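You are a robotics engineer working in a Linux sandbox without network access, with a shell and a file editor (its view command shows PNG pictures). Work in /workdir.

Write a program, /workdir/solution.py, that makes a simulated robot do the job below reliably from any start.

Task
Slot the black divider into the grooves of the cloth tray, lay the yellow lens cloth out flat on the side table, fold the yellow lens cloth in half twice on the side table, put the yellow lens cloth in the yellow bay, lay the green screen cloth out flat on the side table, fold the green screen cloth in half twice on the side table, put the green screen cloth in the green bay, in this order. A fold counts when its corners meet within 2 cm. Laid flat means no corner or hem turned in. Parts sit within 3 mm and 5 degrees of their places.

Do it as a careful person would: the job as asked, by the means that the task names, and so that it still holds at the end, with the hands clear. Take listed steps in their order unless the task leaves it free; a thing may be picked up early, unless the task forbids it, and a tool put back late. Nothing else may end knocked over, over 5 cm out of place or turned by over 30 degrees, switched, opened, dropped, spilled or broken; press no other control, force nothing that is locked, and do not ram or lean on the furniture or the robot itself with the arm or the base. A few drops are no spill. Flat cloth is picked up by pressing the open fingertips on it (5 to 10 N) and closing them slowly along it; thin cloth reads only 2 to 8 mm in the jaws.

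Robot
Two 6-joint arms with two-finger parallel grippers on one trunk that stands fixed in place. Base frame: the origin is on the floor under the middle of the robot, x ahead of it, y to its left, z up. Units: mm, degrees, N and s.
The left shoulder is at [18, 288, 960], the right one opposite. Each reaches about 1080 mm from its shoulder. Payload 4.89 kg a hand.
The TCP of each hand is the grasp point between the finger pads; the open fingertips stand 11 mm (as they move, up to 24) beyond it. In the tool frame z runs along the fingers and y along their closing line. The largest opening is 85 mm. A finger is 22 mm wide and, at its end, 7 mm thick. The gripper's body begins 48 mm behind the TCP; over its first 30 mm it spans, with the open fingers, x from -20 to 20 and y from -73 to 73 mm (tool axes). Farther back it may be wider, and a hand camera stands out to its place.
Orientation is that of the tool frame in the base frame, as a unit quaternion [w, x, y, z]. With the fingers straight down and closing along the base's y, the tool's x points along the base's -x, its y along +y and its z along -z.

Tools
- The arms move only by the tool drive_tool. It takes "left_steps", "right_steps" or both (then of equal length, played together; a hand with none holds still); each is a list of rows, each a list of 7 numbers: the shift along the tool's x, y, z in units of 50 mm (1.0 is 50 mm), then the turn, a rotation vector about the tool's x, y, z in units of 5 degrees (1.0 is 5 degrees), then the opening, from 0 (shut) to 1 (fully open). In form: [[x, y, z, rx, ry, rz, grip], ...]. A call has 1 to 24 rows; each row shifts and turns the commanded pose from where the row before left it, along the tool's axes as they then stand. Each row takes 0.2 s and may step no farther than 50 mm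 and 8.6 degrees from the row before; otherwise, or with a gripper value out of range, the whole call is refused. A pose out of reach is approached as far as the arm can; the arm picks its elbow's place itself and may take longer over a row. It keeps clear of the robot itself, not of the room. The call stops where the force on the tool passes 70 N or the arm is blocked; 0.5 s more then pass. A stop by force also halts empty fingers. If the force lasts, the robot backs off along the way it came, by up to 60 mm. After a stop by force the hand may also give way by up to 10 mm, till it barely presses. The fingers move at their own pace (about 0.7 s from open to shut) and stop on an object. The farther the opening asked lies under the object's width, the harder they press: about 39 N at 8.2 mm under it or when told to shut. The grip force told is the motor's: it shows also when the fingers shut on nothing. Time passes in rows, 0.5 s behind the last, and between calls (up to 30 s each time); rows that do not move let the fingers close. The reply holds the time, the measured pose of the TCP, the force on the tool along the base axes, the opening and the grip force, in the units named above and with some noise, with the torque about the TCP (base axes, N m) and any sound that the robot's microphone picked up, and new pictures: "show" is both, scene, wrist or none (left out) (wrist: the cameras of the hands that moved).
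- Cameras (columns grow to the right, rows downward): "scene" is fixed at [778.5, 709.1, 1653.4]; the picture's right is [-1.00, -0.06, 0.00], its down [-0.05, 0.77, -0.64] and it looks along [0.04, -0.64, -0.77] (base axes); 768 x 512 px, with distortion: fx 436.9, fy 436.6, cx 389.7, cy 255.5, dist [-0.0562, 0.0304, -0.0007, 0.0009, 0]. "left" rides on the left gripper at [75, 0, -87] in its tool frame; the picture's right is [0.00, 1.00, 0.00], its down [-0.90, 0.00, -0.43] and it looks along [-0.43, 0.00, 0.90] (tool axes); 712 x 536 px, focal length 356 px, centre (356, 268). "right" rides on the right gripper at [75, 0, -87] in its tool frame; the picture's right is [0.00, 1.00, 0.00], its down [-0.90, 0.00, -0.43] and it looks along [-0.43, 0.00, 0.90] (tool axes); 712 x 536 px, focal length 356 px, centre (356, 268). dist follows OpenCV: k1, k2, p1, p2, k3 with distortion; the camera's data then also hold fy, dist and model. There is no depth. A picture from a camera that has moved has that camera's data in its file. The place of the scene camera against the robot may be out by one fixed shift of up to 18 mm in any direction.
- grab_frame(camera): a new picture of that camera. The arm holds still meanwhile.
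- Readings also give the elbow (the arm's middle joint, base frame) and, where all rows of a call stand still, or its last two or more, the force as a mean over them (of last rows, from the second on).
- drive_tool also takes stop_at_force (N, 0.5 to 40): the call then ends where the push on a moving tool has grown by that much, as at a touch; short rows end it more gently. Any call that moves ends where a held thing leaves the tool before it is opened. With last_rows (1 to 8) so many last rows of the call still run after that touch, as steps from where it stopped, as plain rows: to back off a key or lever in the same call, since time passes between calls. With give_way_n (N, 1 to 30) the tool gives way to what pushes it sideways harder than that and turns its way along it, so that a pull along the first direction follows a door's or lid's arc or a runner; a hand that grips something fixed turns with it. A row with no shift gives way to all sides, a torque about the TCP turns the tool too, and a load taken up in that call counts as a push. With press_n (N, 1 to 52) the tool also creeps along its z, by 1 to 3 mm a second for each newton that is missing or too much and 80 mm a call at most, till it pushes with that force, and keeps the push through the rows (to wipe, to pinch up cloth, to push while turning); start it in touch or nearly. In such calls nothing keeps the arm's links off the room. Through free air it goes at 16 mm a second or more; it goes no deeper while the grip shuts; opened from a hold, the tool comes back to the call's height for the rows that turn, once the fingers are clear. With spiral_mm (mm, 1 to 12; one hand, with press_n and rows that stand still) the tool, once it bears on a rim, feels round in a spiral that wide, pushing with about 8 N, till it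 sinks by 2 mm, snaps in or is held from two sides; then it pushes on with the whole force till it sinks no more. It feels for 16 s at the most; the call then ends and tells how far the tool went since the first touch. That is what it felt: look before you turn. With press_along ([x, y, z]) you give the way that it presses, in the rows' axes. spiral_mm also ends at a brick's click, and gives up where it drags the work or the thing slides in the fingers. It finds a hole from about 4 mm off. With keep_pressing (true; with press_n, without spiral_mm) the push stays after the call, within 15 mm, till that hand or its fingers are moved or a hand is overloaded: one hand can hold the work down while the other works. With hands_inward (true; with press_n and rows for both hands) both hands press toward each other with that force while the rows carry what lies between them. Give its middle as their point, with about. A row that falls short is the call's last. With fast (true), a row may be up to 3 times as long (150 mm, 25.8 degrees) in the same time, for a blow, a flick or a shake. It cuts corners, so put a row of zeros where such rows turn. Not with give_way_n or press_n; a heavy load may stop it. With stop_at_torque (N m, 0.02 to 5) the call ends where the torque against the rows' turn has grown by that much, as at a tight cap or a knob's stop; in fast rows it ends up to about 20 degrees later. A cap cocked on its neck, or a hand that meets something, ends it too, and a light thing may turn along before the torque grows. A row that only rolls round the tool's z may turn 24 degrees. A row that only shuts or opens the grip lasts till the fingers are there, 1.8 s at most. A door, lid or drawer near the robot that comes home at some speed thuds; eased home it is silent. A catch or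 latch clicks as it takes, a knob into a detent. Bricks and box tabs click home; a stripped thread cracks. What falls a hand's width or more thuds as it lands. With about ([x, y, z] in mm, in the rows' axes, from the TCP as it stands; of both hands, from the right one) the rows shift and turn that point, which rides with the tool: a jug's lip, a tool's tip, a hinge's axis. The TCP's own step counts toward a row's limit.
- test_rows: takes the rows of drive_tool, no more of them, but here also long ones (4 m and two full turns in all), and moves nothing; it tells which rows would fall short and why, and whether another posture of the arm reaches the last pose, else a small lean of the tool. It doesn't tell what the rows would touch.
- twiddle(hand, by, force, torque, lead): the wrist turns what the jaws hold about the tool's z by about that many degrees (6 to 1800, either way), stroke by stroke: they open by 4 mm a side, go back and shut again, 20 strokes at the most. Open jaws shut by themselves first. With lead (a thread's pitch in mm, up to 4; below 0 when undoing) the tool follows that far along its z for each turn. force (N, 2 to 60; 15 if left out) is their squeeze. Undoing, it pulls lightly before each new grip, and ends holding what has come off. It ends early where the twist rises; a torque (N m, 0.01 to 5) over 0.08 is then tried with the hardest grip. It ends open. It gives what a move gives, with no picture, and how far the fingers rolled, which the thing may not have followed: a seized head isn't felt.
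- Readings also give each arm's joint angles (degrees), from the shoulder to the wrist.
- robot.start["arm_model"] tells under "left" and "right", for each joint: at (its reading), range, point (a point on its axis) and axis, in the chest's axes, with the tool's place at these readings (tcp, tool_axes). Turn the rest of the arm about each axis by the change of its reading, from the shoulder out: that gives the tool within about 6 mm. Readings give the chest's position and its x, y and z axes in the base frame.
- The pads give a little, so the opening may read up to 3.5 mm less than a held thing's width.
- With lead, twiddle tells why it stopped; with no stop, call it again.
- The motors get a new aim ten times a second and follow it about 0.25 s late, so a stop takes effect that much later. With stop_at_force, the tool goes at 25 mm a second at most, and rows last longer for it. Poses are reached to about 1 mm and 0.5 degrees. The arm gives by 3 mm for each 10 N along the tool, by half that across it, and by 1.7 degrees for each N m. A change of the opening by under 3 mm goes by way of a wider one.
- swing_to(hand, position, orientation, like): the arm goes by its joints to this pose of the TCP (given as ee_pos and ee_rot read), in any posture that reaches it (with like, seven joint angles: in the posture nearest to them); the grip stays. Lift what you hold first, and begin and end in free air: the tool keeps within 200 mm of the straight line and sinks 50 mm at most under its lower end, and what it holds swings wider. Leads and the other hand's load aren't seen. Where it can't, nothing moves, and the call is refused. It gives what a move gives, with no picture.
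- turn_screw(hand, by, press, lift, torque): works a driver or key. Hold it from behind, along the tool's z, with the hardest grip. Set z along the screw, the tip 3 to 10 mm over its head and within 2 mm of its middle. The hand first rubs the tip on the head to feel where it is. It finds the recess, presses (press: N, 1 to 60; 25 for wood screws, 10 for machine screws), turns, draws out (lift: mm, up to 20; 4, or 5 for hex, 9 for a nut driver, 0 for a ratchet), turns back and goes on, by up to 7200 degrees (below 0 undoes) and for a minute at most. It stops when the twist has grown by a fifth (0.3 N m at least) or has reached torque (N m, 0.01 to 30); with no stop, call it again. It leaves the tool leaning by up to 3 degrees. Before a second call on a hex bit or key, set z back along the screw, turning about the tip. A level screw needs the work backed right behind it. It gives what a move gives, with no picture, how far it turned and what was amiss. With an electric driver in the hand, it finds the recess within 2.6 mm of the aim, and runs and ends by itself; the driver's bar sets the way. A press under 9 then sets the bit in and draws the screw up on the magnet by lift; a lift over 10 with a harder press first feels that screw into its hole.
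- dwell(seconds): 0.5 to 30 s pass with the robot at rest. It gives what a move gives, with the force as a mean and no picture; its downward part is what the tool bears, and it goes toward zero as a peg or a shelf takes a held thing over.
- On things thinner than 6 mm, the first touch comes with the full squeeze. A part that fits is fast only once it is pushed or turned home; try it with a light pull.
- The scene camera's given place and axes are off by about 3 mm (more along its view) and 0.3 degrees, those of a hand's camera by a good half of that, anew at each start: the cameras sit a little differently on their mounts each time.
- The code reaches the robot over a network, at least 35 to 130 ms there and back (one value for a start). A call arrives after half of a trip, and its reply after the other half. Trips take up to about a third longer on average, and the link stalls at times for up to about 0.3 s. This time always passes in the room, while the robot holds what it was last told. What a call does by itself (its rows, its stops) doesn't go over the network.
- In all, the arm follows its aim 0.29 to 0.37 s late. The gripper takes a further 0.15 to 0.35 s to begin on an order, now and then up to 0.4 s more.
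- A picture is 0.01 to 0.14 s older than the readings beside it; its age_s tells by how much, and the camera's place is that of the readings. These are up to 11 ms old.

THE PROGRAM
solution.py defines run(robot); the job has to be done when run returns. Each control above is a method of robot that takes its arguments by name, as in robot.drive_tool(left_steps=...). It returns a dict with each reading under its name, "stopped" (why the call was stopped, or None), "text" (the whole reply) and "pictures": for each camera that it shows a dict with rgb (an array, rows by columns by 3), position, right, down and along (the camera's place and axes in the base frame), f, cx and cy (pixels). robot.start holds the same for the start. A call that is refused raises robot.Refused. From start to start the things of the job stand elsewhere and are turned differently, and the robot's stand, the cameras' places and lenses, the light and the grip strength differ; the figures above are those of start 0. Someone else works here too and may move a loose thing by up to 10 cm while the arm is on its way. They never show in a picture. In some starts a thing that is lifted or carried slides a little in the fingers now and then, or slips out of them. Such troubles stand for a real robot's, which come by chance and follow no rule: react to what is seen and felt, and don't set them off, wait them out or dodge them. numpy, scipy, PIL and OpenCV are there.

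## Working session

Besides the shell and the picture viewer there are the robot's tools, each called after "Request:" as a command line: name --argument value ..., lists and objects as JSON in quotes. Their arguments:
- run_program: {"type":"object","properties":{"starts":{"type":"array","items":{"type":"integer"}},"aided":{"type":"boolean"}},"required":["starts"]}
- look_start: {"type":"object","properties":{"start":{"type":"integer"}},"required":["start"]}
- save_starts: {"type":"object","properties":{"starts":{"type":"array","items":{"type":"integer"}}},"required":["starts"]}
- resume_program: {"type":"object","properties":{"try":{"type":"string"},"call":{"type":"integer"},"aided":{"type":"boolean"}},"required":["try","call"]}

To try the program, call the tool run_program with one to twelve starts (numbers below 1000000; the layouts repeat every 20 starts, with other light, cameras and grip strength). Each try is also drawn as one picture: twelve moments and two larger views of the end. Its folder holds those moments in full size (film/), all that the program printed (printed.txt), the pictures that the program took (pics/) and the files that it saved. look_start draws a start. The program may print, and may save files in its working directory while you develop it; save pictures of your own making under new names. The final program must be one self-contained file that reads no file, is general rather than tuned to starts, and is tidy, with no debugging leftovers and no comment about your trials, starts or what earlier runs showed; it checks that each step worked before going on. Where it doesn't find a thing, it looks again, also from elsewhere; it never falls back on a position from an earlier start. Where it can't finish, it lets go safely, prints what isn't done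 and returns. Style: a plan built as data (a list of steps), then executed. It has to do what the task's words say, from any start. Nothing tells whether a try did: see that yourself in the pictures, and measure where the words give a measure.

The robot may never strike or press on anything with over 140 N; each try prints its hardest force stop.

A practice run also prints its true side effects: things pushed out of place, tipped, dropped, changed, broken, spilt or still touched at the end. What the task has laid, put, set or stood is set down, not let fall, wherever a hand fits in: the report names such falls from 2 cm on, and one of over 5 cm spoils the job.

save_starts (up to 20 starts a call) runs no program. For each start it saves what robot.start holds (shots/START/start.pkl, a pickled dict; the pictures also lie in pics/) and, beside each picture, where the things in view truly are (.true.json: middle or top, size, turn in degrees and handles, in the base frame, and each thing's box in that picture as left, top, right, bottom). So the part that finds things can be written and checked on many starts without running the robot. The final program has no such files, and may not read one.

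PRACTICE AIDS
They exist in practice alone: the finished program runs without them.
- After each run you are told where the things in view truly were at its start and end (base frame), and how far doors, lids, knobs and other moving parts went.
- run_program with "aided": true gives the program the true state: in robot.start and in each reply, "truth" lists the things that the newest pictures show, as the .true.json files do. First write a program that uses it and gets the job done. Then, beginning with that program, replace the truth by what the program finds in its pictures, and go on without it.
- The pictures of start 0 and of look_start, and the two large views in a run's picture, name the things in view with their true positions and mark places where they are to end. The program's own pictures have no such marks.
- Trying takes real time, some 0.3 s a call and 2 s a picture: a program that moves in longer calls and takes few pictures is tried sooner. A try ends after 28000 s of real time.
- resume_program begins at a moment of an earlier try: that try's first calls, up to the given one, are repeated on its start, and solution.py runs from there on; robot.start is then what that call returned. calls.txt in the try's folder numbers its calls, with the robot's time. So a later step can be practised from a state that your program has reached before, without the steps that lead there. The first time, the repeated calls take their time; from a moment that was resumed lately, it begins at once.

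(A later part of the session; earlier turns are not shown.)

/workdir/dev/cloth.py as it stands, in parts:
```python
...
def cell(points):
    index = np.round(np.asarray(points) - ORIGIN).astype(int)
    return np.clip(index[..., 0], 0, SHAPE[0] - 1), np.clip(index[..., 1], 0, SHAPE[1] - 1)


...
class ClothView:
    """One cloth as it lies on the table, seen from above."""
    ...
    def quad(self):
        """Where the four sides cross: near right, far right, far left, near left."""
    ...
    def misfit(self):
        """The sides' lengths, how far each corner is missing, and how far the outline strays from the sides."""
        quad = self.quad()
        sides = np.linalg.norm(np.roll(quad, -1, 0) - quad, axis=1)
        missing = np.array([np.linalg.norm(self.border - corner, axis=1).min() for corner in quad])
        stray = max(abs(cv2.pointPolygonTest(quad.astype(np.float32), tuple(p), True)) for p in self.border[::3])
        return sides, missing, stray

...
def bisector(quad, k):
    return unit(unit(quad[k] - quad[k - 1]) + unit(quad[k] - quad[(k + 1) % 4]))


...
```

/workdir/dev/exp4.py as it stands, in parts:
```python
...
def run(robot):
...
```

```bash
cd /workdir; cat dev/cloth.py
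```

```text
CLOTH = 240.0
EDGE = 610.0
SPOT_Y = -45.0
OPENING, BITE, TILT = 46.0, 9.0, 3.0
STILL = 1.0
INSET = 0.5


def fit_line(points):
    middle = points.mean(0)
    way = np.linalg.svd(points - middle, full_matrices=False)[2][0]
    return middle, way * np.sign(way @ (points[-1] - points[0]))


def crossing(first, second):
    (p, u), (q, v) = first, second
    return p + u * np.linalg.lstsq(np.stack([u, -v], 1), q - p, rcond=None)[0][0]


def cell(points):
    index = np.round(np.asarray(points) - ORIGIN).astype(int)
    return np.clip(index[..., 0], 0, SHAPE[0] - 1), np.clip(index[..., 1], 0, SHAPE[1] - 1)


def patch(middle, way, length, width):
    """Points that cover a rectangle."""
    a, b = np.meshgrid(np.arange(-length / 2, length / 2 + 1, 2), np.arange(-width / 2, width / 2 + 1, 2))
    return middle + a.reshape(-1, 1) * way + b.reshape(-1, 1) * across(way)


class Corner:
    """A point of a cloth's outline, with how much it looks like one of the four sewn corners."""

    def __init__(self, view, index):
        border = view.border
        self.sides = [np.roll(border, -index, 0), np.roll(border[::-1], index + 1, 0)]
        lines = [fit_line(side[6:32]) for side in self.sides]
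        self.hems = [way for _, way in lines]
        self.angle = np.degrees(np.arccos(np.clip(self.hems[0] @ self.hems[1], -1, 1)))
        self.out = -unit(self.hems[0] + self.hems[1])
        near = np.vstack([side[:12] for side in self.sides])
        self.at = near[np.argmax(near @ self.out)]
        apex = crossing(*lines)
        self.blunt = min(np.linalg.norm(near - apex, axis=1).min(), 30.0)
        if self.blunt < 5:
            self.at = (apex + self.at) / 2
        self.straight = [self.straight_run(side) for side in self.sides]
        inside = patch(self.at - 26 * self.out, self.out, 40, 60)
        creases = view.creases[cell(inside)][view.core[cell(inside)]]
        self.creased = float(np.percentile(creases, 95)) if len(creases) > 20 else 10.0
        self.flaw = (max(abs(self.angle - 90) - 6, 0) / 8 + max(self.blunt - 3, 0) / 2
                     + max(50 - min(self.straight), 0) / 20 + max(self.creased - 1.2, 0))

    @staticmethod
    def straight_run(side):
        for length in range(20, min(len(side) // 2, 270), 5):
            run = side[4:length]
            if np.abs((run - run[0]) @ across(unit(run[-1] - run[0]))).max() > 1.5 + 0.018 * length:
                break
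        return length - 5


class ClothView:
    """One cloth as it lies on the table, seen from above."""

    def __init__(self, pictures, colour):
        self.tops = [top_view(picture, TABLE + 1) for picture in pictures]
        self.mask = np.min([colour_mask(top, colour) for top in self.tops], 0)
        self.mask[GRID[..., 1] < -372] = 0
        self.border = outline(self.mask)
        if self.border is None:
            raise Setback(f"the {colour} cloth is not in view")
        self.side = np.sqrt(cv2.contourArea(self.border.astype(np.float32)))
        self.middle = self.border.mean(0)
        self.core = cv2.erode(self.mask, np.ones((9, 9), np.uint8)) > 0
        shade = [np.log(cv2.GaussianBlur(top.astype(np.float32).sum(2), (0, 0), 1.3) + 20) for top in self.tops]
        self.creases = 100 * np.mean([np.hypot(*np.gradient(s)) for s in shade], 0)
        self.corners = [Corner(self, index) for index in self.sharp_points()]

    def sharp_points(self):
        a, b = np.roll(self.border, 18, 0) - self.border, np.roll(self.border, -18, 0) - self.border
        angles = np.degrees(np.arctan2(b[:, 0] * a[:, 1] - b[:, 1] * a[:, 0], (a * b).sum(1))) % 360
        found = []
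        for index in np.argsort(angles):
            if angles[index] < 145 and all(abs(wrap(index - other, len(angles))) > 22 for other in found):
                found.append(index)
        return found

    def quad(self):
        """Where the four sides cross: near right, far right, far left, near left."""
        box = cv2.boxPoints(cv2.minAreaRect(self.border.astype(np.float32))).astype(float)
        if cv2.contourArea(box.astype(np.float32), True) < 0:
            box = box[::-1]
        for reach in (25, 8):
            lines = []
            for a, b in zip(box, np.roll(box, -1, 0)):
                way = unit(b - a)
                share = (self.border - a) @ way / np.linalg.norm(b - a)
                near = self.border[(abs(share - 0.5) < 0.4) & (abs((self.border - a) @ across(way)) < reach)]
                if len(near) > 20:
                    line = cv2.fitLine(near.astype(np.float32), cv2.DIST_HUBER, 0, 0.01, 0.01).ravel()
                    a, way = line[2:], line[:2]
                lines.append((a, way))
            box = np.array([crossing(lines[k - 1], lines[k]) for k in range(4)])
        return np.roll(box, -np.argmin(box.sum(1)), 0)

    def misfit(self):
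        """The sides' lengths, how far each corner is missing, and how far the outline strays from the sides."""
        quad = self.quad()
        sides = np.linalg.norm(np.roll(quad, -1, 0) - quad, axis=1)
        missing = np.array([np.linalg.norm(self.border - corner, axis=1).min() for corner in quad])
        stray = max(abs(cv2.pointPolygonTest(quad.astype(np.float32), tuple(p), True)) for p in self.border[::3])
        return sides, missing, stray

    def is_flat(self):
        sides, missing, stray = self.misfit()
        return self.side > CLOTH - 7 and sides.min() > CLOTH - 13 and missing.max() < 7.5 and stray < 7.5


def bisector(quad, k):
    return unit(unit(quad[k] - quad[k - 1]) + unit(quad[k] - quad[(k + 1) % 4]))


def jaw_yaw(line, near):
    """The yaw nearest to near at which the jaws close along the line."""
    return near + wrap(heading(line) - 90 - near, 180)


class ClothWork:
    def __init__(self, arms, colour):
        self.arms, self.colour = arms, colour
        self.dice = np.random.default_rng(0)
        self.dice = np.random.default_rng(abs(START))  #D
        self.near = np.array([755.0, SPOT_Y])

    def at(self, hand, place, height, yaw, **options):
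        return self.arms.pose(hand, [*place, TABLE + height], yaw, **options)

    def aside(self, hand):
        return self.at(hand, (620, SPOT_Y + SIDE[hand] * 340), 260, 0)

    def look(self, tag=""):
        x, y = min(self.near[0], 750), self.near[1]
        poses = {h: self.at(h, (x, y + SIDE[h] * 110), 310, 0) for h in HANDS}
        reply = self.arms.move(poses, gaps=dict.fromkeys(HANDS, FULL_GAP), rest=1, show="wrist")
        self.near = np.array([755.0, SPOT_Y])
        view = ClothView(list(reply["pictures"].values()), self.colour)
        dview(self.arms, view, "look" + tag)  #D
        return view

    def peek(self, hand, place, tag=""):
        reply = self.arms.move({hand: self.at(hand, place, 230, 0)}, gaps={hand: FULL_GAP}, rest=1, show="wrist")
        view = ClothView([reply["pictures"][hand]], self.colour)
        dview(self.arms, view, tag)  #D
        return view

    def pinch_poses(self, hand, edge, out, yaw):
        middle = edge + out * (BITE - OPENING / 2)
        return [self.at(hand, middle, height, yaw, level_jaws=True, lean=-TILT * out) for height in (70, 4)]

    def pinch(self, grips, tag=""):
        """One finger pins the cloth; the other starts just off its edge and slides up to the first."""
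        arms = self.arms
        poses = {h: self.pinch_poses(h, *grip) for h, grip in grips.items()}
        arms.move(*({h: poses[h][k] for h in grips} for k in (0, 1)), gaps=dict.fromkeys(grips, OPENING))
        arms.fingers(dict.fromkeys(grips, [OPENING] * 3), press_n=7)
        count, rows = 11, {}
        for hand, (_, out, _) in grips.items():
            shift = arms.measured(hand)[1].T @ np.append(-out, 0) * OPENING / 2 / count / 50 * STILL
            gaps = np.linspace(OPENING, 0, count + 1)[1:] / FULL_GAP
            rows[hand] = [[*map(float, shift), 0, 0, 0, float(gap)] for gap in gaps] + [[0.0] * 7]
        arms.drive(rows, press_n=7)
        g0 = {h: arms.gap(h) for h in grips}  #D
        if tag in ("fold1", "fold2", "stow"): dshots(arms, "p" + tag, grips)  #D
        try:  #D
            arms.move({h: arms.shifted(h, 20 * UP) for h in grips}, step=8, holding=grips)
        finally:  #D
            say("PINCH", tag, [(h[0], g0[h], arms.gap(h)) for h in grips])  #D

    def let_go(self, outs, sweep=50.0):
        """Open, brush the freed flap outward, and rise."""
        arms = self.arms
        arms.fingers(dict.fromkeys(outs, 22.0))
        arms.move(*({h: arms.shifted(h, [*(sweep * out), rise]) for h, out in outs.items()} for rise in (0, 70)), step=18)

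    def clear_of_things(self, corner):
        x, y = corner.at + 15 * corner.out
        return y < 88 and y > -350 and x > EDGE - 8 and not (x > 872 - 0.37 * min(y + 73, 0) and -245 < y < -15)

    def pick_up(self, view):
        """Take the heap by the point that looks most like a free corner."""
        def cost(corner):
            return min(corner.flaw, 9) + self.dice.uniform(0, 2)
        for corner in sorted(filter(self.clear_of_things, view.corners), key=cost):
            for hand in HANDS if corner.at[1] > SPOT_Y else HANDS[::-1]:
                grip = corner.at, corner.out, jaw_yaw(corner.out, 0)
                if None not in self.pinch_poses(hand, *grip):
                    self.arms.move({OTHER[hand]: self.aside(OTHER[hand])})
                    self.pinch({hand: grip}, "heap")
                    return hand
        raise Setback("no edge of the cloth is free")

    def trail(self, hand):
        """Hang the cloth from one hand, then draw it out along the table."""
        arms, side, x = self.arms, SIDE[hand], EDGE + 140
        start = SPOT_Y - side * 150
        tip = arms.tip(hand)
        arms.move({hand: self.at(hand, (min(tip[0], 800), tip[1]), 220, arms.yaw(hand)), OTHER[hand]: self.aside(OTHER[hand])},
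                  {hand: self.at(hand, (x, start), 335, 0)}, step=38, holding=[hand], rest=2)
        arms.move({hand: self.at(hand, (x, start + side * 290), 60, 0)},
                  {hand: self.at(hand, (x, start + side * 345), 35, 0, lean=(0, -side * 15))}, step=28, holding=[hand])
        return self.peek(OTHER[hand], (x, start + side * 50), "trail")

    def spread(self, by_hem, width=None):
        """Hang the cloth between both hands and draw it over the table's front edge onto the table."""
        arms, middle, depth = self.arms, SPOT_Y, OPENING - BITE
        line = arms.tip("left") - arms.tip("right")
        yaws = {h: arms.yaw(h) + wrap(90 - heading(line)) for h in HANDS}
        if by_hem:
            yaws = {h: 90 * np.sign(wrap(yaw)) for h, yaw in yaws.items()}

        def stage(x, height, apart, turn=0):
            return {h: self.at(h, (x, middle + SIDE[h] * apart / 2), height, yaws[h] + SIDE[h] * turn * by_hem) for h in HANDS}

        high = CLOTH + 5
        if width is None:
            arms.move(stage(EDGE + 80, high, np.clip(np.linalg.norm(line) - 20, 160, 250)), step=35, holding=HANDS)
            arms.move(stage(EDGE + 80, high, 1.35 * CLOTH), step=2.5, stop_at_force=1.5, holding=HANDS)
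            width = np.linalg.norm(arms.tip("left") - arms.tip("right")) - 10
            say("  taut at %.0f" % (width + 10))  #D
            middle = min(SPOT_Y, SPOT_Y + 115 - width / 2)
        else:
            arms.move(stage(EDGE + 80, high, width), step=35, holding=HANDS)
        end = EDGE + 26 + CLOTH - 0.7 * depth if by_hem else EDGE + 220
        arms.move(stage(EDGE - 18, high, width), stage(EDGE - 18, 120, width), stage(end - 70, 35, width, 20),
                  stage(end, 4, width, 45), step=26, holding=HANDS)

    def hem_yaws(self, places):
        """The yaws at which the jaws close across the line between two places, cameras outward."""
        turn = heading(places["left"] - places["right"]) - 90
        return {h: wrap(turn) - SIDE[h] * 90 for h in HANDS}

    def neighbour(self, view, holder, worst):
        """The cleanest corner that lies one hem's length from the holding hand."""
        held = self.arms.tip(holder)[:2]
        found = [c for c in view.corners if self.clear_of_things(c) and c.flaw < worst
                 and 0.72 < np.linalg.norm(c.at - held) / CLOTH < 1.02 and SIDE[holder] * (held[1] - c.at[1]) > 70]
        return min(found, key=lambda c: c.flaw + (c.at[0] - EDGE) / 150, default=None)

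    def lay_by_hem(self, holder, corner):
        hand = OTHER[holder]
        wanted = self.hem_yaws({hand: corner.at, holder: self.arms.tip(holder)[:2]})[hand]
        self.pinch({hand: (corner.at, corner.out, jaw_yaw(corner.out, np.clip(wanted, -90, 90)))}, "adj")
        self.spread(by_hem=True)
        self.let_go({h: toward(SIDE[h] * 45) for h in HANDS}, 30)

    def open_up(self, view):
        """From a heap to a sheet: get two neighbouring corners into the hands, and lay the cloth down from them."""
        arms = self.arms
        holder = self.pick_up(view)
        hand = OTHER[holder]
        view = self.trail(holder)
        held = arms.tip(holder)[:2]
        tip = max(view.corners, key=lambda c: SIDE[holder] * (held[1] - c.at[1]))
        length = np.linalg.norm(tip.at - held)
        say("  trail length %.0f flaw %.1f" % (length, tip.flaw))  #D
        by_corner = length > 1.1 * CLOTH
        corner = self.neighbour(view, holder, 2.5) if by_corner else None
        if corner is None:
            if length < 0.75 * CLOTH or not self.clear_of_things(tip):
                raise Setback("the cloth hangs bunched")
            edge, out = tip.at, tip.out
            if by_corner and tip.flaw < 3:
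                k = int(np.argmax([hem[0] for hem in tip.hems]))
                edge, out = tip.sides[k][45], across(tip.hems[k])
                out = out * np.sign(out @ tip.out)
            self.pinch({hand: (edge, out, jaw_yaw(out, 0))}, "tip" if edge is tip.at else "off")
            self.spread(by_hem=False)
            if not by_corner:
                holder, hand = hand, holder
            self.let_go({hand: np.zeros(2)})
            corner = self.neighbour(self.peek(hand, (EDGE + 120, SPOT_Y + SIDE[hand] * 70), "apex"), holder, 4.0)
        if corner is None:
            raise Setback("no corner hangs out")
        self.lay_by_hem(holder, corner)

    def hem_ends(self, view):
        """Grips on two corners with one straight hem between them, if the view shows any."""
        pairs, shortest = [], 160 if view.side > 180 else CLOTH - 20
        for a, b in itertools.combinations(filter(self.clear_of_things, view.corners), 2):
            line = b.at - a.at
            length, way = np.linalg.norm(line), unit(line)
            aligned = min(max(hem @ way for hem in a.hems), max(-hem @ way for hem in b.hems))
            if shortest < length < CLOTH + 14 and aligned > 0.9 and max(a.flaw, b.flaw) < (4 if view.side < 222 else 9):
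                pairs.append((a.flaw + b.flaw + abs(length - CLOTH) / 8 + 3 * abs(way[0]) + (a.at[0] + b.at[0]) / 120, a, b))
        for _, a, b in sorted(pairs, key=lambda pair: pair[0]):
            ends = dict(zip(HANDS, sorted((a, b), key=lambda c: -c.at[1])))
            yaws = self.hem_yaws({h: c.at for h, c in ends.items()})
            grips = {h: (c.at, c.out, jaw_yaw(c.out, yaws[h])) for h, c in ends.items()}
            if abs(yaws["left"] + 90) < 65 and all(None not in self.pinch_poses(h, *grips[h]) for h in HANDS):
                return grips
        return None

    def relay(self, grips):
        self.pinch(grips, "relay")
        self.spread(True, np.linalg.norm(self.arms.tip("left") - self.arms.tip("right")) + 2)
        self.let_go({h: toward(SIDE[h] * 45) for h in HANDS})

    def recover(self):
        """Set down whatever is still held, in the middle of the free place."""
        arms = self.arms
        held = [h for h in HANDS if arms.grip[h] == 0 and arms.gap(h) >= EMPTY_GAP]
        for hand in HANDS:
            if hand not in held[:1] and arms.tip(hand)[2] < TABLE + 100:
                self.let_go({hand: np.zeros(2)})
        if held:
            hand = held[0]
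            arms.fingers({OTHER[hand]: 40.0})
            if arms.tip(hand)[2] > TABLE + 45:
                yaw = arms.yaw(hand)
                arms.move({hand: self.at(hand, (EDGE + 70, arms.tip(hand)[1]), 320, yaw), OTHER[hand]: self.aside(OTHER[hand])},
                          {hand: self.at(hand, (EDGE + 130, SPOT_Y - SIDE[hand] * 130), 320, yaw)},
                          {hand: self.at(hand, (EDGE + 130, SPOT_Y + SIDE[hand] * 110), 20, yaw)}, step=30)
            self.let_go({hand: np.zeros(2)})

    def lay_flat(self):
        before = 0.0
        for _ in range(30):
            dtime()  #D
            try:
                view = self.look()
                if view.is_flat():
                    return view
                grips = self.hem_ends(view) if view.side > min(before + 5, 222) else None
                before = 0.0
                if grips:
                    self.relay(grips)
                    before = view.side
                else:
                    self.open_up(view)
            except Setback as trouble:
                say("SETBACK", trouble)  #D
                self.recover()
        raise Setback("the cloth would not lie flat")

    def swing(self, ends, yaws, peak, last):
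        """Carry the held edge over in a low arch."""
        arms = self.arms
        starts = {h: (arms.tip(h)[:2], arms.yaw(h)) for h in ends}
        stages = []
        for t in np.linspace(0, 1, 9)[1:]:
            height = last + (peak - last) * abs(np.sin(np.pi * t)) ** 0.8
            stages.append({h: self.at(h, p + t * (ends[h] - p), height, y + t * wrap(yaws[h] - y)) for h, (p, y) in starts.items()})
        arms.move(*stages, step=15, holding=ends)

    def fold_toward(self, view):
        quad, depth = view.quad(), OPENING - BITE
        far, near = {"left": 2, "right": 1}, {"left": 3, "right": 0}
        self.pinch({h: (quad[k], bisector(quad, k), jaw_yaw(bisector(quad, k), -SIDE[h] * 45)) for h, k in far.items()}, "fold1")
        outs = {h: bisector(quad, k) for h, k in near.items()}
        self.swing({h: quad[k] - depth * outs[h] for h, k in near.items()},
                   {h: jaw_yaw(outs[h], -SIDE[h] * 135) for h in HANDS}, 70, 7)
        dshots(self.arms, "f1", HANDS)  #D
        self.let_go(outs)

    def fold_across(self, view):
        quad, depth, hand = view.quad(), OPENING - BITE, "left"
        edge, goal = quad[3] + INSET * (quad[2] - quad[3]), quad[0] + INSET * (quad[1] - quad[0])
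        out = unit(edge - goal)
        self.arms.move({"right": self.aside("right")})
        self.pinch({hand: (edge, out, jaw_yaw(out, 0))}, "fold2")
        self.swing({hand: goal + depth * out}, {hand: jaw_yaw(out, 0)}, 70, 10)
        dshots(self.arms, "f2", [hand])  #D
        self.let_go({hand: -out})

    def stow(self, view, bay, way):
        quad, depth, hand, arms = view.quad(), OPENING - BITE, "right", self.arms
        spine, edge = quad[2:].mean(0), quad[:2].mean(0)
        out, width = unit(spine - edge), np.linalg.norm(spine - edge)
        arms.move({"left": self.aside("left")})
        self.pinch({hand: (spine, out, jaw_yaw(out, 0))}, "stow")
        tip, wall, yaw = arms.tip(hand)[:2], bay - 83 * way, jaw_yaw(way, 80)
        path = [(tip - 20 * out, 80, 0), (tip - 40 * out, 165, 0), (wall - 25 * way, 165, yaw), (wall - 25 * way, 100, yaw)]
        arms.move(*({hand: self.at(hand, *point)} for point in path), step=30, holding=[hand])
        dshots(arms, "hang", [hand])  #D
        path = [(wall + 45 * way, 75), (wall + 88 * way, 42), (bay + (width / 2 - depth + 4) * way, 15)]
        arms.move(*({hand: self.at(hand, p, z, yaw)} for p, z in path), step=14, holding=[hand])
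        self.let_go({hand: way}, 26)
```

```bash
cd /workdir; cat dev/dbg.py; cat dev/exp4.py; cat dev/sum.py; cat dev/grid.py
```

```text
import os, time, sys, pickle
START=int(os.getcwd().split('start')[-1].split('_')[0]) if 'start' in os.getcwd() else -1
import builtins
_LOG=open('log.txt','a',buffering=1) if START>=0 else sys.stdout
def print(*a,**k): builtins.print(*a,file=_LOG)
def say(*a): print(*a)
_T0=time.time(); _N=[0]
_call=Arms.call
def _dcall(self,name,**k):
    t=time.time(); r=_call(self,name,**k); _N[0]+=name!='grab_frame'
    s='#%d %s %.1fs clk %.1f'%(_N[0],name[:5],time.time()-t,r.get('clock',0))
    for h in HANDS:
        if h+'_steps' in k:
            e=np.linalg.norm(np.array(r[h+'_ee_pos'])-self.aim[h][0])
            s+=' %s[%d] %s e%.0f F%s g%.1f'%(h[0].upper(),len(k[h+'_steps']),np.round(r[h+'_ee_pos']).astype(int).tolist(),e,r[h+'_force'],r[h+'_finger_gap'])
    if r.get('stopped'): s+=' STOP '+str(r['stopped'])[11:60]
    lines=[l for l in r['text'].split('\n') if not any(l.startswith(p) for p in('clock','left_','right_','chest','left joints','right joints','stopped in'))]
    if lines: s+=' || '+' '.join(lines)[:200]
    if name!='grab_frame': print(s)
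    return r
Arms.call=_dcall
_K=[0]
def dsave(name,rgb,border=None,marks=(),box=((560,1060),(-400,300)),text=''):
    im=np.ascontiguousarray(rgb[:,:,::-1]).copy()
    px=lambda p:(int(round(p[1]-ORIGIN[1])),int(round(p[0]-ORIGIN[0])))
    if border is not None:
        for p in border[::4]: cv2.circle(im,px(p),0,(0,0,255),-1)
    for p,d,c in marks:
        cv2.circle(im,px(p),4,c,1)
        if d is not None: cv2.line(im,px(p),px(p+d*18),c,1)
    (x0,x1),(y0,y1)=box
    im=im[int(x0-ORIGIN[0]):int(x1-ORIGIN[0]),int(y0-ORIGIN[1]):int(y1-ORIGIN[1])][::-1,::-1].copy()
    cv2.putText(im,text,(4,im.shape[0]-8),0,0.55,(0,0,0),3); cv2.putText(im,text,(4,im.shape[0]-8),0,0.55,(255,255,255),1)
    _K[0]+=1; cv2.imwrite('d%02d_%s_%d.png'%(_K[0],name,START),im)
def dpic(name,pic):
    _K[0]+=1; cv2.imwrite('d%02d_%s_%d.png'%(_K[0],name,START),pic['rgb'][:,:,::-1])
def dtruth(arms,key):
    for o in arms.now.get('truth') or []:
        if key in o['name']: print('   T',o['name'],o.get('centre'),o.get('corners'),o.get('top_z'))

class TimeUp(Exception): pass
LIMIT=1300
def dtime():
    if time.time()-_T0>LIMIT: raise TimeUp()
def dview(arms,v,name):
    good=sorted(v.corners,key=lambda c:c.flaw)[:4]
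    sides,miss,stray=v.misfit()
    dsave(name,v.tops[0],v.border[::3],[(c.at,c.out,(255,0,0) if c.flaw<2.5 else (0,0,255)) for c in v.corners],box=((590,990),(-370,170)),text='s%.0f m%.0f y%.0f '%(v.side,miss.max(),stray)+' '.join('%.1f'%c.flaw for c in good))
    print('  view d%02d'%_K[0],name,'side %.0f'%v.side,'sides',np.round(sides).astype(int).tolist(),'miss',np.round(miss,1).tolist(),'stray %.1f'%stray)
    print('     C',[(np.round(c.at).astype(int).tolist(),'f%.1f a%.0f b%.1f c%.1f'%(c.flaw,c.angle,c.blunt,c.creased),c.straight) for c in good])
    for i,t in enumerate(v.tops): cv2.imwrite('t%02d_%d.jpg'%(_K[0],i),t[:,:,::-1],[1,95])
    dtruth(arms,'n cloth' if v.border is None else '')if 0 else None
    for o in arms.now.get('truth') or []:
        if 'corners' in o and 'micro' not in o['name'] and abs(o['centre'][1]-v.middle[1])<100: print('     T',o['name'][:6],o['corners'],o['top_z'])
def dshots(arms,name,cams):
    for c in cams: dpic(name+c[0],arms.picture(c))
def dside(w,hand):
    o=OTHER[hand]; arms=w.arms; t=arms.tip(hand); way=toward(-SIDE[o]*50); ax=tool_axes(-SIDE[o]*50,way*62)
    r=arms.move({o:(np.array([*(t[:2]-way*190),TABLE+200]),ax)},show='wrist',gaps={o:85}); p=dict(r['pictures'][o]); p['rgb']=p['rgb'][::-1,::-1][:,156:556]; dpic('side',p)
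    arms.move({o:w.aside(o)})
def dclose(w,hand,c,name,z=120,yaw=0):
    r=w.arms.move({OTHER[hand]:w.aside(OTHER[hand]),hand:w.at(hand,c+toward(yaw)*25,z,yaw)},show='wrist',gaps={hand:85},rest=1); p=dict(r['pictures'][hand]); p['rgb']=p['rgb'][::-1,::-1]; dpic(name,p)

def find(arms,name):
    for o in arms.now.get('truth') or []:
        if o['name']==name: return o
def prelude(arms,colour):
    st=find(arms,'divider stand') or find(arms,'black divider'); x,y,_=st['centre']; yaw=st['yaw']
    P=lambda x,y,z,yaw:{'left':arms.pose('left',[x,y,z],yaw,True)}
    arms.move(P(x,y,860,yaw),P(x,y,743,yaw),gaps={'left':68}); arms.fingers({'left':[30]})
    arms.move(P(648,y,746,-90),P(648,330,746,-90),P(648,330,744,-90),step=30); arms.fingers({'left':[68]})
    arms.move(P(648,330,900,-90))
    if colour=='green':
        R=lambda x,y,z,yaw:{'right':arms.pose('right',[x,y,z],yaw,True)}
        arms.move(R(870,20,850,30),R(870,20,750,30),gaps={'right':85})
        arms.fingers({'right':[0]}); arms.move(R(800,0,980,30),R(734,-455,980,0),R(734,-455,790,0)); arms.fingers({'right':[60]})
        arms.move(R(700,-400,1000,0))
def run(robot):
    global OPENING,BITE,TILT,STILL,INSET
    arms=Arms(robot); v=START%100
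    colour='yellow' if v%2==0 else 'green'; prelude(arms,colour)
    OPENING,BITE,TILT,STILL,INSET=[(46,9,3,1,.5),(46,9,3,0,.5),(42,9,2,1,.33)][v//2%3]
    w=ClothWork(arms,colour)
    if colour=='green': w.near=np.array([800,-200.])
    try:
        while True:
            view=w.lay_flat(); say('FLAT at',arms.now['clock'])
            try:
                w.fold_toward(view); view=w.look('half')
                dclose(w,'left',view.middle,'half',150)
                w.fold_across(view); view=w.look('quarter')
                dclose(w,'right',view.middle,'quarter')
                bay=np.array((734,-455.) if colour=='yellow' else (905,-455.))
                w.stow(view,bay,np.array([1.,0])*(1 if colour=='yellow' else -1)); dclose(w,'right',bay,'bay',150); break
            except Setback as e:
                say('SETBACK',e); w.recover()
    except TimeUp: pass
    say('real',time.time()-_T0)
import sys,re,glob
for d in sorted(glob.glob('runs/%s_*'%sys.argv[1])):
    out=[]
    for l in open(d+'/log.txt'):
        l=l.strip()
        if l.startswith('view'):
            p=l.split()
            if p[2].startswith('look'): out.append('|%s %s'%(p[1],p[4])+(' '+p[2][4:] if p[2]!='look' else ''))
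        elif l.startswith('PINCH'): out.append(l.split()[1]+'('+','.join(re.findall(r', ([\d.-]+)\)',l))+')')
        elif l.startswith('trail'): p=l.split(); out.append('L%s/%s'%(p[2],p[4]))
        elif l.startswith('taut'): out.append('T'+l.split()[2])
        elif l.startswith(('SETBACK','FLAT','real','NOTE')): out.append(l[:34].replace('SETBACK ','!'))
    print(d[-3:],' '.join(out))
import sys,cv2,numpy as np,os
# grid.py out cols scale files...
out,cols,sc=sys.argv[1],int(sys.argv[2]),float(sys.argv[3]); ims=[]
for f in sys.argv[4:]:
    im=cv2.imread(f)
    if im is None: continue
    im=cv2.resize(im,None,fx=sc,fy=sc,interpolation=cv2.INTER_AREA if sc<1 else cv2.INTER_CUBIC)
    cv2.putText(im,os.path.basename(f)[:-4],(4,16),0,0.5,(0,0,0),3);cv2.putText(im,os.path.basename(f)[:-4],(4,16),0,0.5,(255,255,255),1); ims.append(im)
H=max(i.shape[0] for i in ims);W=max(i.shape[1] for i in ims)
rows=(len(ims)+cols-1)//cols; G=np.zeros((rows*H,cols*W,3),np.uint8)
for k,im in enumerate(ims): G[k//cols*H:k//cols*H+im.shape[0],k%cols*W:k%cols*W+im.shape[1]]=im
cv2.imwrite(out,G)
```

View /workdir/start0/pics/000_scene.png

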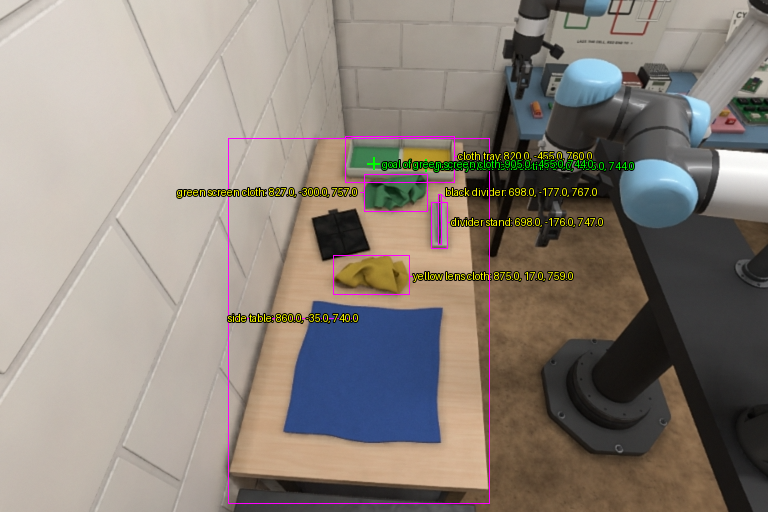

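```bash
cd /workdir; ls shots/3 shots/3/pics; cat shots/3/pics/*scene.true.json | head -c 5000; python dev/sum.py 010
```

```text
shots/3:
pics
start.pkl

shots/3/pics:
000_left.json
000_left.png
000_left.true.json
000_right.json
000_right.png
000_right.true.json
000_scene.json
000_scene.png
000_scene.true.json
{"time_s": 0.0, "things": [{"name": "black divider", "centre": [667.0, -257.0, 767.0], "size": [160.0, 3.0, 46.0], "yaw": -94.0, "tilt": 0, "foot_top_z": [744.0, 790.0], "box": [286, 247, 319, 323]}, {"name": "yellow lens cloth", "centre": [875.0, 17.0, 759.0], "corners": [[803.0, 70.0, 746.0], [797.0, -41.0, 741.0], [900.0, -33.0, 749.0], [968.0, 49.0, 764.0]], "top_z": 796.0, "box": [388, 183, 473, 224]}, {"name": "side table", "top": [860.0, -35.0, 740.0], "size": [440.0, 1000.0], "yaw": 0.0, "box": [218, 64, 547, 520]}, {"name": "yellow bay", "top": [734.0, -455.0, 744.0], "size": [162.0, 163.0], "yaw": -90.0}, {"name": "green screen cloth", "centre": [827.0, -300.0, 757.0], "corners": [[916.0, -234.0, 741.0], [771.0, -255.0, 755.0], [734.0, -349.0, 745.0], [922.0, -322.0, 754.0]], "top_z": 796.0, "box": [323, 292, 428, 350]}, {"name": "green bay", "top": [905.0, -455.0, 744.0], "size": [162.0, 163.0], "yaw": -90.0}, {"name": "cloth tray", "centre": [820.0, -455.0, 760.0], "size": [168.0, 340.0, 40.0], "yaw": -90.0, "tilt": 0, "foot_top_z": [740.0, 780.0], "box": [242, 331, 454, 467]}, {"name": "divider stand", "centre": [667.0, -256.0, 747.0], "size": [168.0, 40.0, 14.0], "yaw": -94.0, "tilt": 0, "foot_top_z": [740.0, 754.0], "box": [279, 253, 329, 329]}]}300 |d01 118 heap(2.6) L240/1.1 tip(2.2) T317 adj(2.7) T197 |d04 238 relay(2.4,2.4) |d05 242 relay(2.6,2.4) |d06 241 relay(2.7,2.0) |d07 241 relay(2.8,2.1) |d08 241 relay(3.2,2.1) |d09 234 heap(1.6) L271/11.2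 tip(3.0) T285 adj(2.2) T212 |d12 239 relay(2.0,2.5) |d13 238 relay(1.8,2.0) |d14 241 relay(2.0,2.7) |d15 238 relay(2.6,1.9) |d16 239 relay(2.5,2.4) real 1335.0323226451874
301 |d01 132 heap(2.9) L202/9.9 tip(3.6) T192 adj(2.6) T221 |d04 147 heap(3.1) L231/9.3 tip(2.1) T235 !no corner hangs out |d07 122 heap(3.5) L194/0.0 tip(1.5) T192 adj(4.6) T175 |d10 197 relay(2.3,3.5) |d11 223 relay(2.3,2.2) |d12 222 relay(2.4,3.6) |d13 223 relay(2.6,4.2) |d14 226 heap(3.1) L260/9.9 tip(4.0) T278 adj(2.6) T207 real 1531.8889141082764
302 |d01 121 heap(2.9) L272/3.0 tip(2.0) T284 adj(3.7) T171 |d04 167 heap(3.6) L165/16.5 !the cloth hangs bunched |d06 135 heap(6.1) L97/24.4 !the cloth hangs bunched |d08 121 heap(4.5) L115/8.3 !the cloth hangs bunched |d10 125 heap(2.1) L207/11.6 tip(2.8) T246 adj(1.4) T178 |d13 228 relay(3.1,2.0) |d14 239 relay(2.1,1.9) |d15 241 heap(1.9) L291/8.3 tip(1.9) T301 adj(2.5) T201 real 1572.7874422073364
303 |d01 132 heap(2.9) L188/6.3 tip(3.4) T183 adj(2.8) T211 |d04 192 heap(1.9) L279/2.0 adj(2.1) T199 |d06 239 relay(2.5,2.2) |d07 240 relay(2.4,2.7) |d08 233 relay(1.7,2.6) |d09 240 relay(1.9,1.8) |d10 239 FLAT at 315.2 fold1(2.8,1.7) |d15 169 half fold2(4.1) |d19 124 quarter stow(3.5) real 1406.9216361045837
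304 |d01 119 heap(1.5) L325/8.7 tip(2.3) !the grip was lost |d03 148 heap(2.5) L240/9.2 !the cloth hangs bunched |d05 148 heap(1.8) L306/11.9 tip(1.9) T321 !no corner hangs out |d08 166 heap(1.9) L287/6.9 tip(2.1) T314 adj(1.8) T227 |d11 241 relay(2.4,1.9) |d12 237 relay(1.6,2.2) |d13 235 relay(2.7,2.0) |d14 240 heap(1.9) L311/0.0 off(2.3) T291 adj(2.3) T181 real 1316.3082647323608
305 |d01 134 heap(3.2) L254/6.6 tip(2.9) T253 adj(2.4) T204 |d04 166 heap(2.0) L292/4.2 adj(2.1) T197 |d06 240 relay(2.3,2.6) |d07 239 relay(2.0,2.3) |d08 239 relay(1.8,1.9) |d09 236 relay(1.8,2.3) |d10 238 relay(1.8,2.1) |d11 237 relay(2.0,1.6) |d12 241 relay(2.1,2.4) |d13 241 relay(2.1,2.0) |d14 233 relay(2.0,2.2) |d15 241 relay(2.3,2.0) |d16 240 relay(1.9,2.1) real 1363.908000946045
306 |d01 117 heap(2.2) L211/11.1 tip(2.4) T191 !no corner hangs out |d04 179 heap(2.0) L215/1.8 tip(3.4) T206 adj(3.0) T206 |d07 217 relay(2.1,2.6) |d08 241 relay(2.1,2.6) |d09 243 FLAT at 193.5 fold1(2.4,1.7) |d14 171 half fold2(6.7) |d18 122 quarter stow(6.7) real 883.4748928546906
307 |d01 133 heap(2.3) L293/1.1 off(1.2) T282 adj(2.6) T202 |d04 237 relay(2.7,2.9) |d05 240 FLAT at 136.7 fold1(2.1,2.1) |d10 169 half fold2(7.1) |d14 120 quarter stow(3.2) real 718.5043134689331
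308 |d01 120 heap(1.3) L288/2.1 off(12.1) T267 adj(2.0) T194 |d04 240 relay(2.5,1.5) |d05 238 relay(1.9,2.8) |d06 241 FLAT at 178.9 fold1(1.5,1.4) |d11 170 half fold2(2.6) |d15 127 quarter stow(2.6) real 878.2038660049438
309 |d01 133 heap(2.8) L219/0.0 tip(1.9) T232 adj(2.1) T187 |d04 234 heap(1.8) L303/4.0 tip(2.3) T303 adj(2.6) T198 |d07 237 relay(1.9,1.9) |d08 240 FLAT at 237.9 fold1(1.7,1.8) |d13 168 half fold2(4.5) |d17 120 quarter stow(3.9) real 1175.261489868164
310 |d01 120 heap(0.0) !the grip was lost |d02 121 heap(2.6) L224/1.4 tip(2.4) T234 !no corner hangs out |d05 162 heap(2.1) L295/6.5 tip(3.0) T300 adj(2.1) T214 |d08 240 relay(2.7,2.1) |d09 240 relay(2.4,2.4) |d10 221 heap(1.9) L260/7.6 tip(3.2) T273 !no corner hangs out |d13 155 heap(2.8) L188/16.9 tip(3.7) T170 adj(2.4) T209 |d16 168 heap(2.5) L272/2.4 off(3.0) T264 adj(2.2) T193 real 1457.397888660431
311 |d01 133 heap(2.5) L289/2.5 off(2.4) T266 adj(2.3) T189 |d04 236 relay(1.4,2.4) |d05 239 relay(2.4,1.6) |d06 239 relay(2.4,1.3) |d07 236 FLAT at 181.9 fold1(2.2,1.7) |d12 167 half fold2(6.6) |d16 119 quarter stow(8.0) real 844.2250256538391
```

```bash
cd /workdir; cat > dev/corners.py <<'EOF'
import sys,cv2,numpy as np,glob,os
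START=-1
def dview(*a,**k): pass
exec(open('dev/core.py').read()); exec(open('dev/cloth.py').read())
def load(run,k):
    v=ClothView.__new__(ClothView)
    tops=[cv2.imread(f)[:,:,::-1].copy() for f in sorted(glob.glob('%s/t%02d_*.jpg'%(run,k)))]
    global top_view
    old=top_view; top_view=lambda p,h:p
    try: v=ClothView(tops,'yellow' if int(run[-3:])%2==0 else 'green')
    finally: top_view=old
    return v
if __name__=='__main__':
    rows=[]
    for a in sys.argv[2:]:
        r,k=a.split(':'); run=glob.glob('runs/%s_start%s'%(sys.argv[1],r))[0]; v=load(run,int(k)); q=v.quad(); _,miss,_=v.misfit(); row=[]
        for j in range(4):
            c=q[j]-22*bisector(q,j); i0,j0=cell(c)
            im=np.hstack([cv2.resize(t[max(i0-40,0):i0+40,j0-40:j0+40][::-1,::-1,::-1],(160,160),interpolation=cv2.INTER_CUBIC) for t in v.tops]).copy()
            cv2.putText(im,'%s c%d %.1f'%(a,j,miss[j]),(2,12),0,0.45,(0,0,255),1); im[:,-2:]=0; row.append(im)
        rows.append(np.hstack(row))
    cv2.imwrite('dev/g.png',np.vstack(rows))
EOF
python dev/corners.py 010 300:4 300:5 300:6 300:7 300:8 305:6 305:7 305:8
```

```text
(no output)
```

View /workdir/dev/g.png

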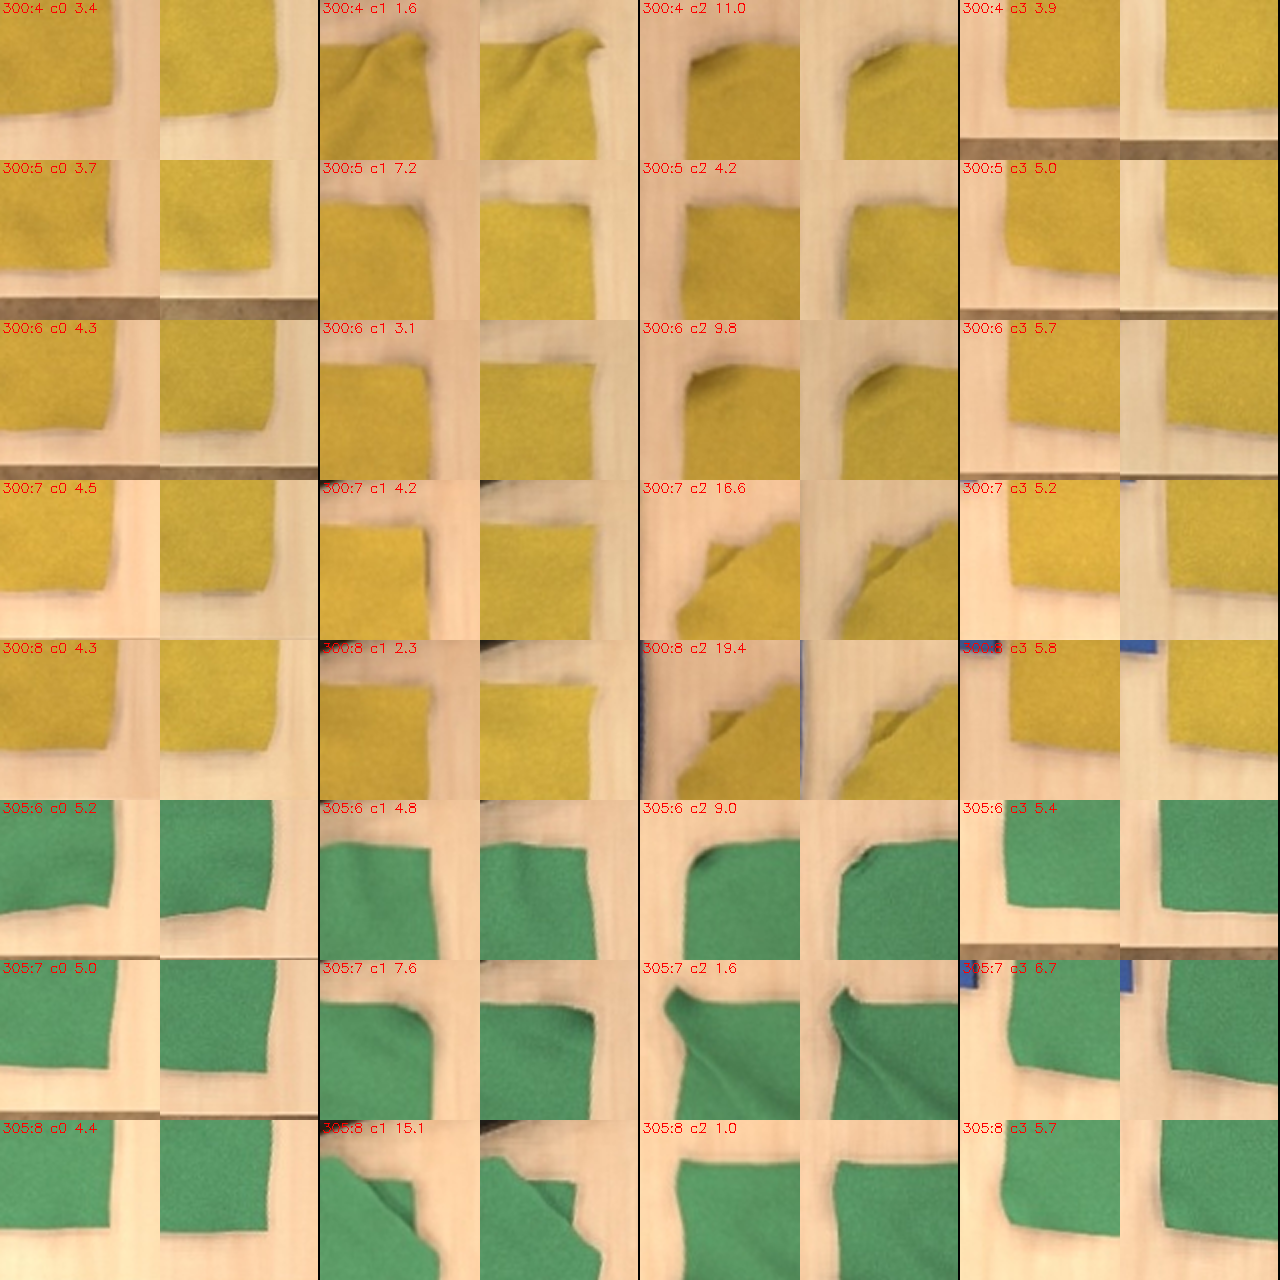

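```bash
cd /workdir; ls runs | awk -F_ '{print $1}' | uniq -c; cat dev/exp1.py | head -70; for r in runs/00[2-5]*; do echo $r; grep -ihE "pinch" $r/printed.txt $r/log.txt 2>/dev/null | head -12 | cut -c1-170; done | head -90
```

```text
      1 002
      1 003
      1 004
      2 005
      4 006
      8 007
      1 008
     12 009
     12 010

def view(arms,hand,colour,name,pic=None):
    pic=pic or arms.picture(hand); rgb=top_view(pic,TABLE+1); m=colour_mask(rgb,colour); m[GRID[...,1]<-375]=0
    b=outline(m); t=tips(b)
    dsave(name,rgb,b,[(k['at'],k['out'],(255,0,0)) for k in t],text='area %.0f'%np.sqrt(cv2.contourArea(b.astype('f4'))))
    print('  view',name,'side %.0f'%np.sqrt(cv2.contourArea(b.astype('f4'))),[(np.round(k['at']).tolist(),int(k['near']),int(k['far'])) for k in t]); dtruth(arms,colour+(' l' if colour=='yellow' else ' s'))
    return b,t
def pinch(arms,spots,op=36,bite=6,show=True):
    poses={}
    for h,(q,n,yaw) in spots.items():
        c=q+n*(bite-op/2)
        poses[h]=[arms.pose(h,[*c,TABLE+z],yaw,True) for z in (70,6)]
    arms.move({h:p[0] for h,p in poses.items()},{h:p[1] for h,p in poses.items()},gaps={h:op for h in spots})
    arms.fingers({h:[op]*4 for h in spots},press_n=7)
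    r=arms.fingers({h:[op*.7,op*.4,op*.15,0] for h in spots},press_n=7,show='wrist' if show else 'none')
    for h in r['pictures']: dpic('pinch'+h,r['pictures'][h])
def yaw_for(n,want):
    return want+wrap(heading(n)-90-want,180)
def hold(arms,xyz,yaws): return {h:arms.pose(h,xyz[h],yaws[h]) for h in xyz}
def stretch_lay(arms,L,yc,xfar):
    t={h:arms.tip(h) for h in HANDS}; d=max(np.linalg.norm((t['left']-t['right'])),170); d=min(d,L-20)
    rot=wrap(90-heading(t['left']-t['right']))
    yaws={h:arms.yaw(h)+rot for h in HANDS}; yaws={h:90+180*round((y-90)/180) for h,y in yaws.items()}
    print('  yaws',{h:arms.yaw(h) for h in HANDS},yaws)
    at=lambda x,z,d:hold(arms,{h:[x,yc+SIDE[h]*d/2,TABLE+z] for h in HANDS},yaws)
    arms.move(hold(arms,{h:[*t[h][:2],max(t[h][2],TABLE+100)] for h in HANDS},{h:arms.yaw(h) for h in HANDS}),at(680,L+40,d),step=30)
    r=arms.move(at(680,L+40,1.5*L),step=2.5,stop_at_force=2.5)
    t={h:arms.tip(h) for h in HANDS}; d=np.linalg.norm(t['left']-t['right']); print('  taut at',d)
    d-=4; yc=min(yc,95-d/2)
    arms.move(at(590,L+40,d),rest=2,step=25); dpic('hang',arms.picture('scene'))
    arms.move(at(590,90,d),at(xfar-60,35,d),at(xfar,6,d),step=20)
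    return d
def leave(arms,hands):
    arms.fingers({h:[30] for h in hands})
    arms.move({h:(arms.aim[h][0]+[0,0,70],arms.aim[h][1]) for h in hands},step=25)
def run(robot):
    arms=Arms(robot); v=START//20
    colour='yellow' if v%2==0 else 'green'; L=225 if colour=='yellow' else 260; yc=-30
    h='left' if colour=='yellow' else 'right'; o=OTHER[h]; s=SIDE[h]
    if colour=='yellow': q,n=np.array([797.,-43]),unit([-0.45,-1])
    else: q,n=np.array([777.,-251]),unit([0.3,1])
    if v>=2 and colour=='green': q,n=np.array([918.,-234]),unit([0.55,1])
    if colour=='green':
        arms.move({'left':arms.pose('left',[870,20,850],-30,True)}); arms.move({'left':arms.pose('left',[870,20,750],-30,True)},step=25)
        arms.fingers({'left':[0]}); arms.move(hold(arms,{'left':[850,20,950]},{'left':-30}),hold(arms,{'left':[850,380,950]},{'left':0}),hold(arms,{'left':[850,380,790]},{'left':0})); arms.fingers({'left':[85]})
        arms.move(hold(arms,{'left':[700,300,1000]},{'left':0}))
    pinch(arms,{h:(q,n,yaw_for(n,0))})
    H=1.42*L
    y0=-130 if h=='left' else 70
    P=lambda x,y,z:{h:arms.pose(h,[x,y,TABLE+z],0)}
    arms.move({h:arms.pose(h,[*arms.tip(h)[:2],TABLE+150],arms.yaw(h))},P(760,y0,H+30),step=30,rest=4)
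    dpic('hang',arms.picture('scene')); dtruth(arms,colour)
    arms.move(P(760,y0+s*30,H-35),P(760,y0+s*150,H-90),P(760,y0+s*(H+10),70),step=15)
    arms.move({o:arms.pose(o,[720,y0-s*10,TABLE+230],0)})
    b,t=view(arms,o,colour,'drag')
    A=arms.tip(h)[:2]; i=np.argmax(np.linalg.norm(b-A,axis=1)); N=len(b)
    j=min(((i+k)%N for k in(-40,40)),key=lambda j:b[j][0])
    n=-across(unit(b[(j+12)%N]-b[(j-12)%N]))
    pinch(arms,{o:(b[j],n,yaw_for(n,-SIDE[o]*90))})
    stretch_lay(arms,L,yc,820)
    leave(arms,[o]); arms.move({o:arms.pose(o,[700,yc+SIDE[o]*90,TABLE+260],0)})
    b,t=view(arms,o,colour,'lay1')
    k=min(t,key=lambda k:k['at'][0])
    pinch(arms,{o:(k['at'],k['out'],yaw_for(k['out'],-SIDE[o]*45))})
    stretch_lay(arms,L,yc,635+L)
    leave(arms,HANDS)
    arms.move({h:arms.pose(h,[690,yc+SIDE[h]*150,TABLE+280],0) for h in HANDS})
    for h in HANDS: view(arms,h,colour,'lay2')
    print('real',time.time()-_T0)
runs/002_start0
runs/003_start0
runs/004_start0
runs/005_start0
runs/005_start1
```

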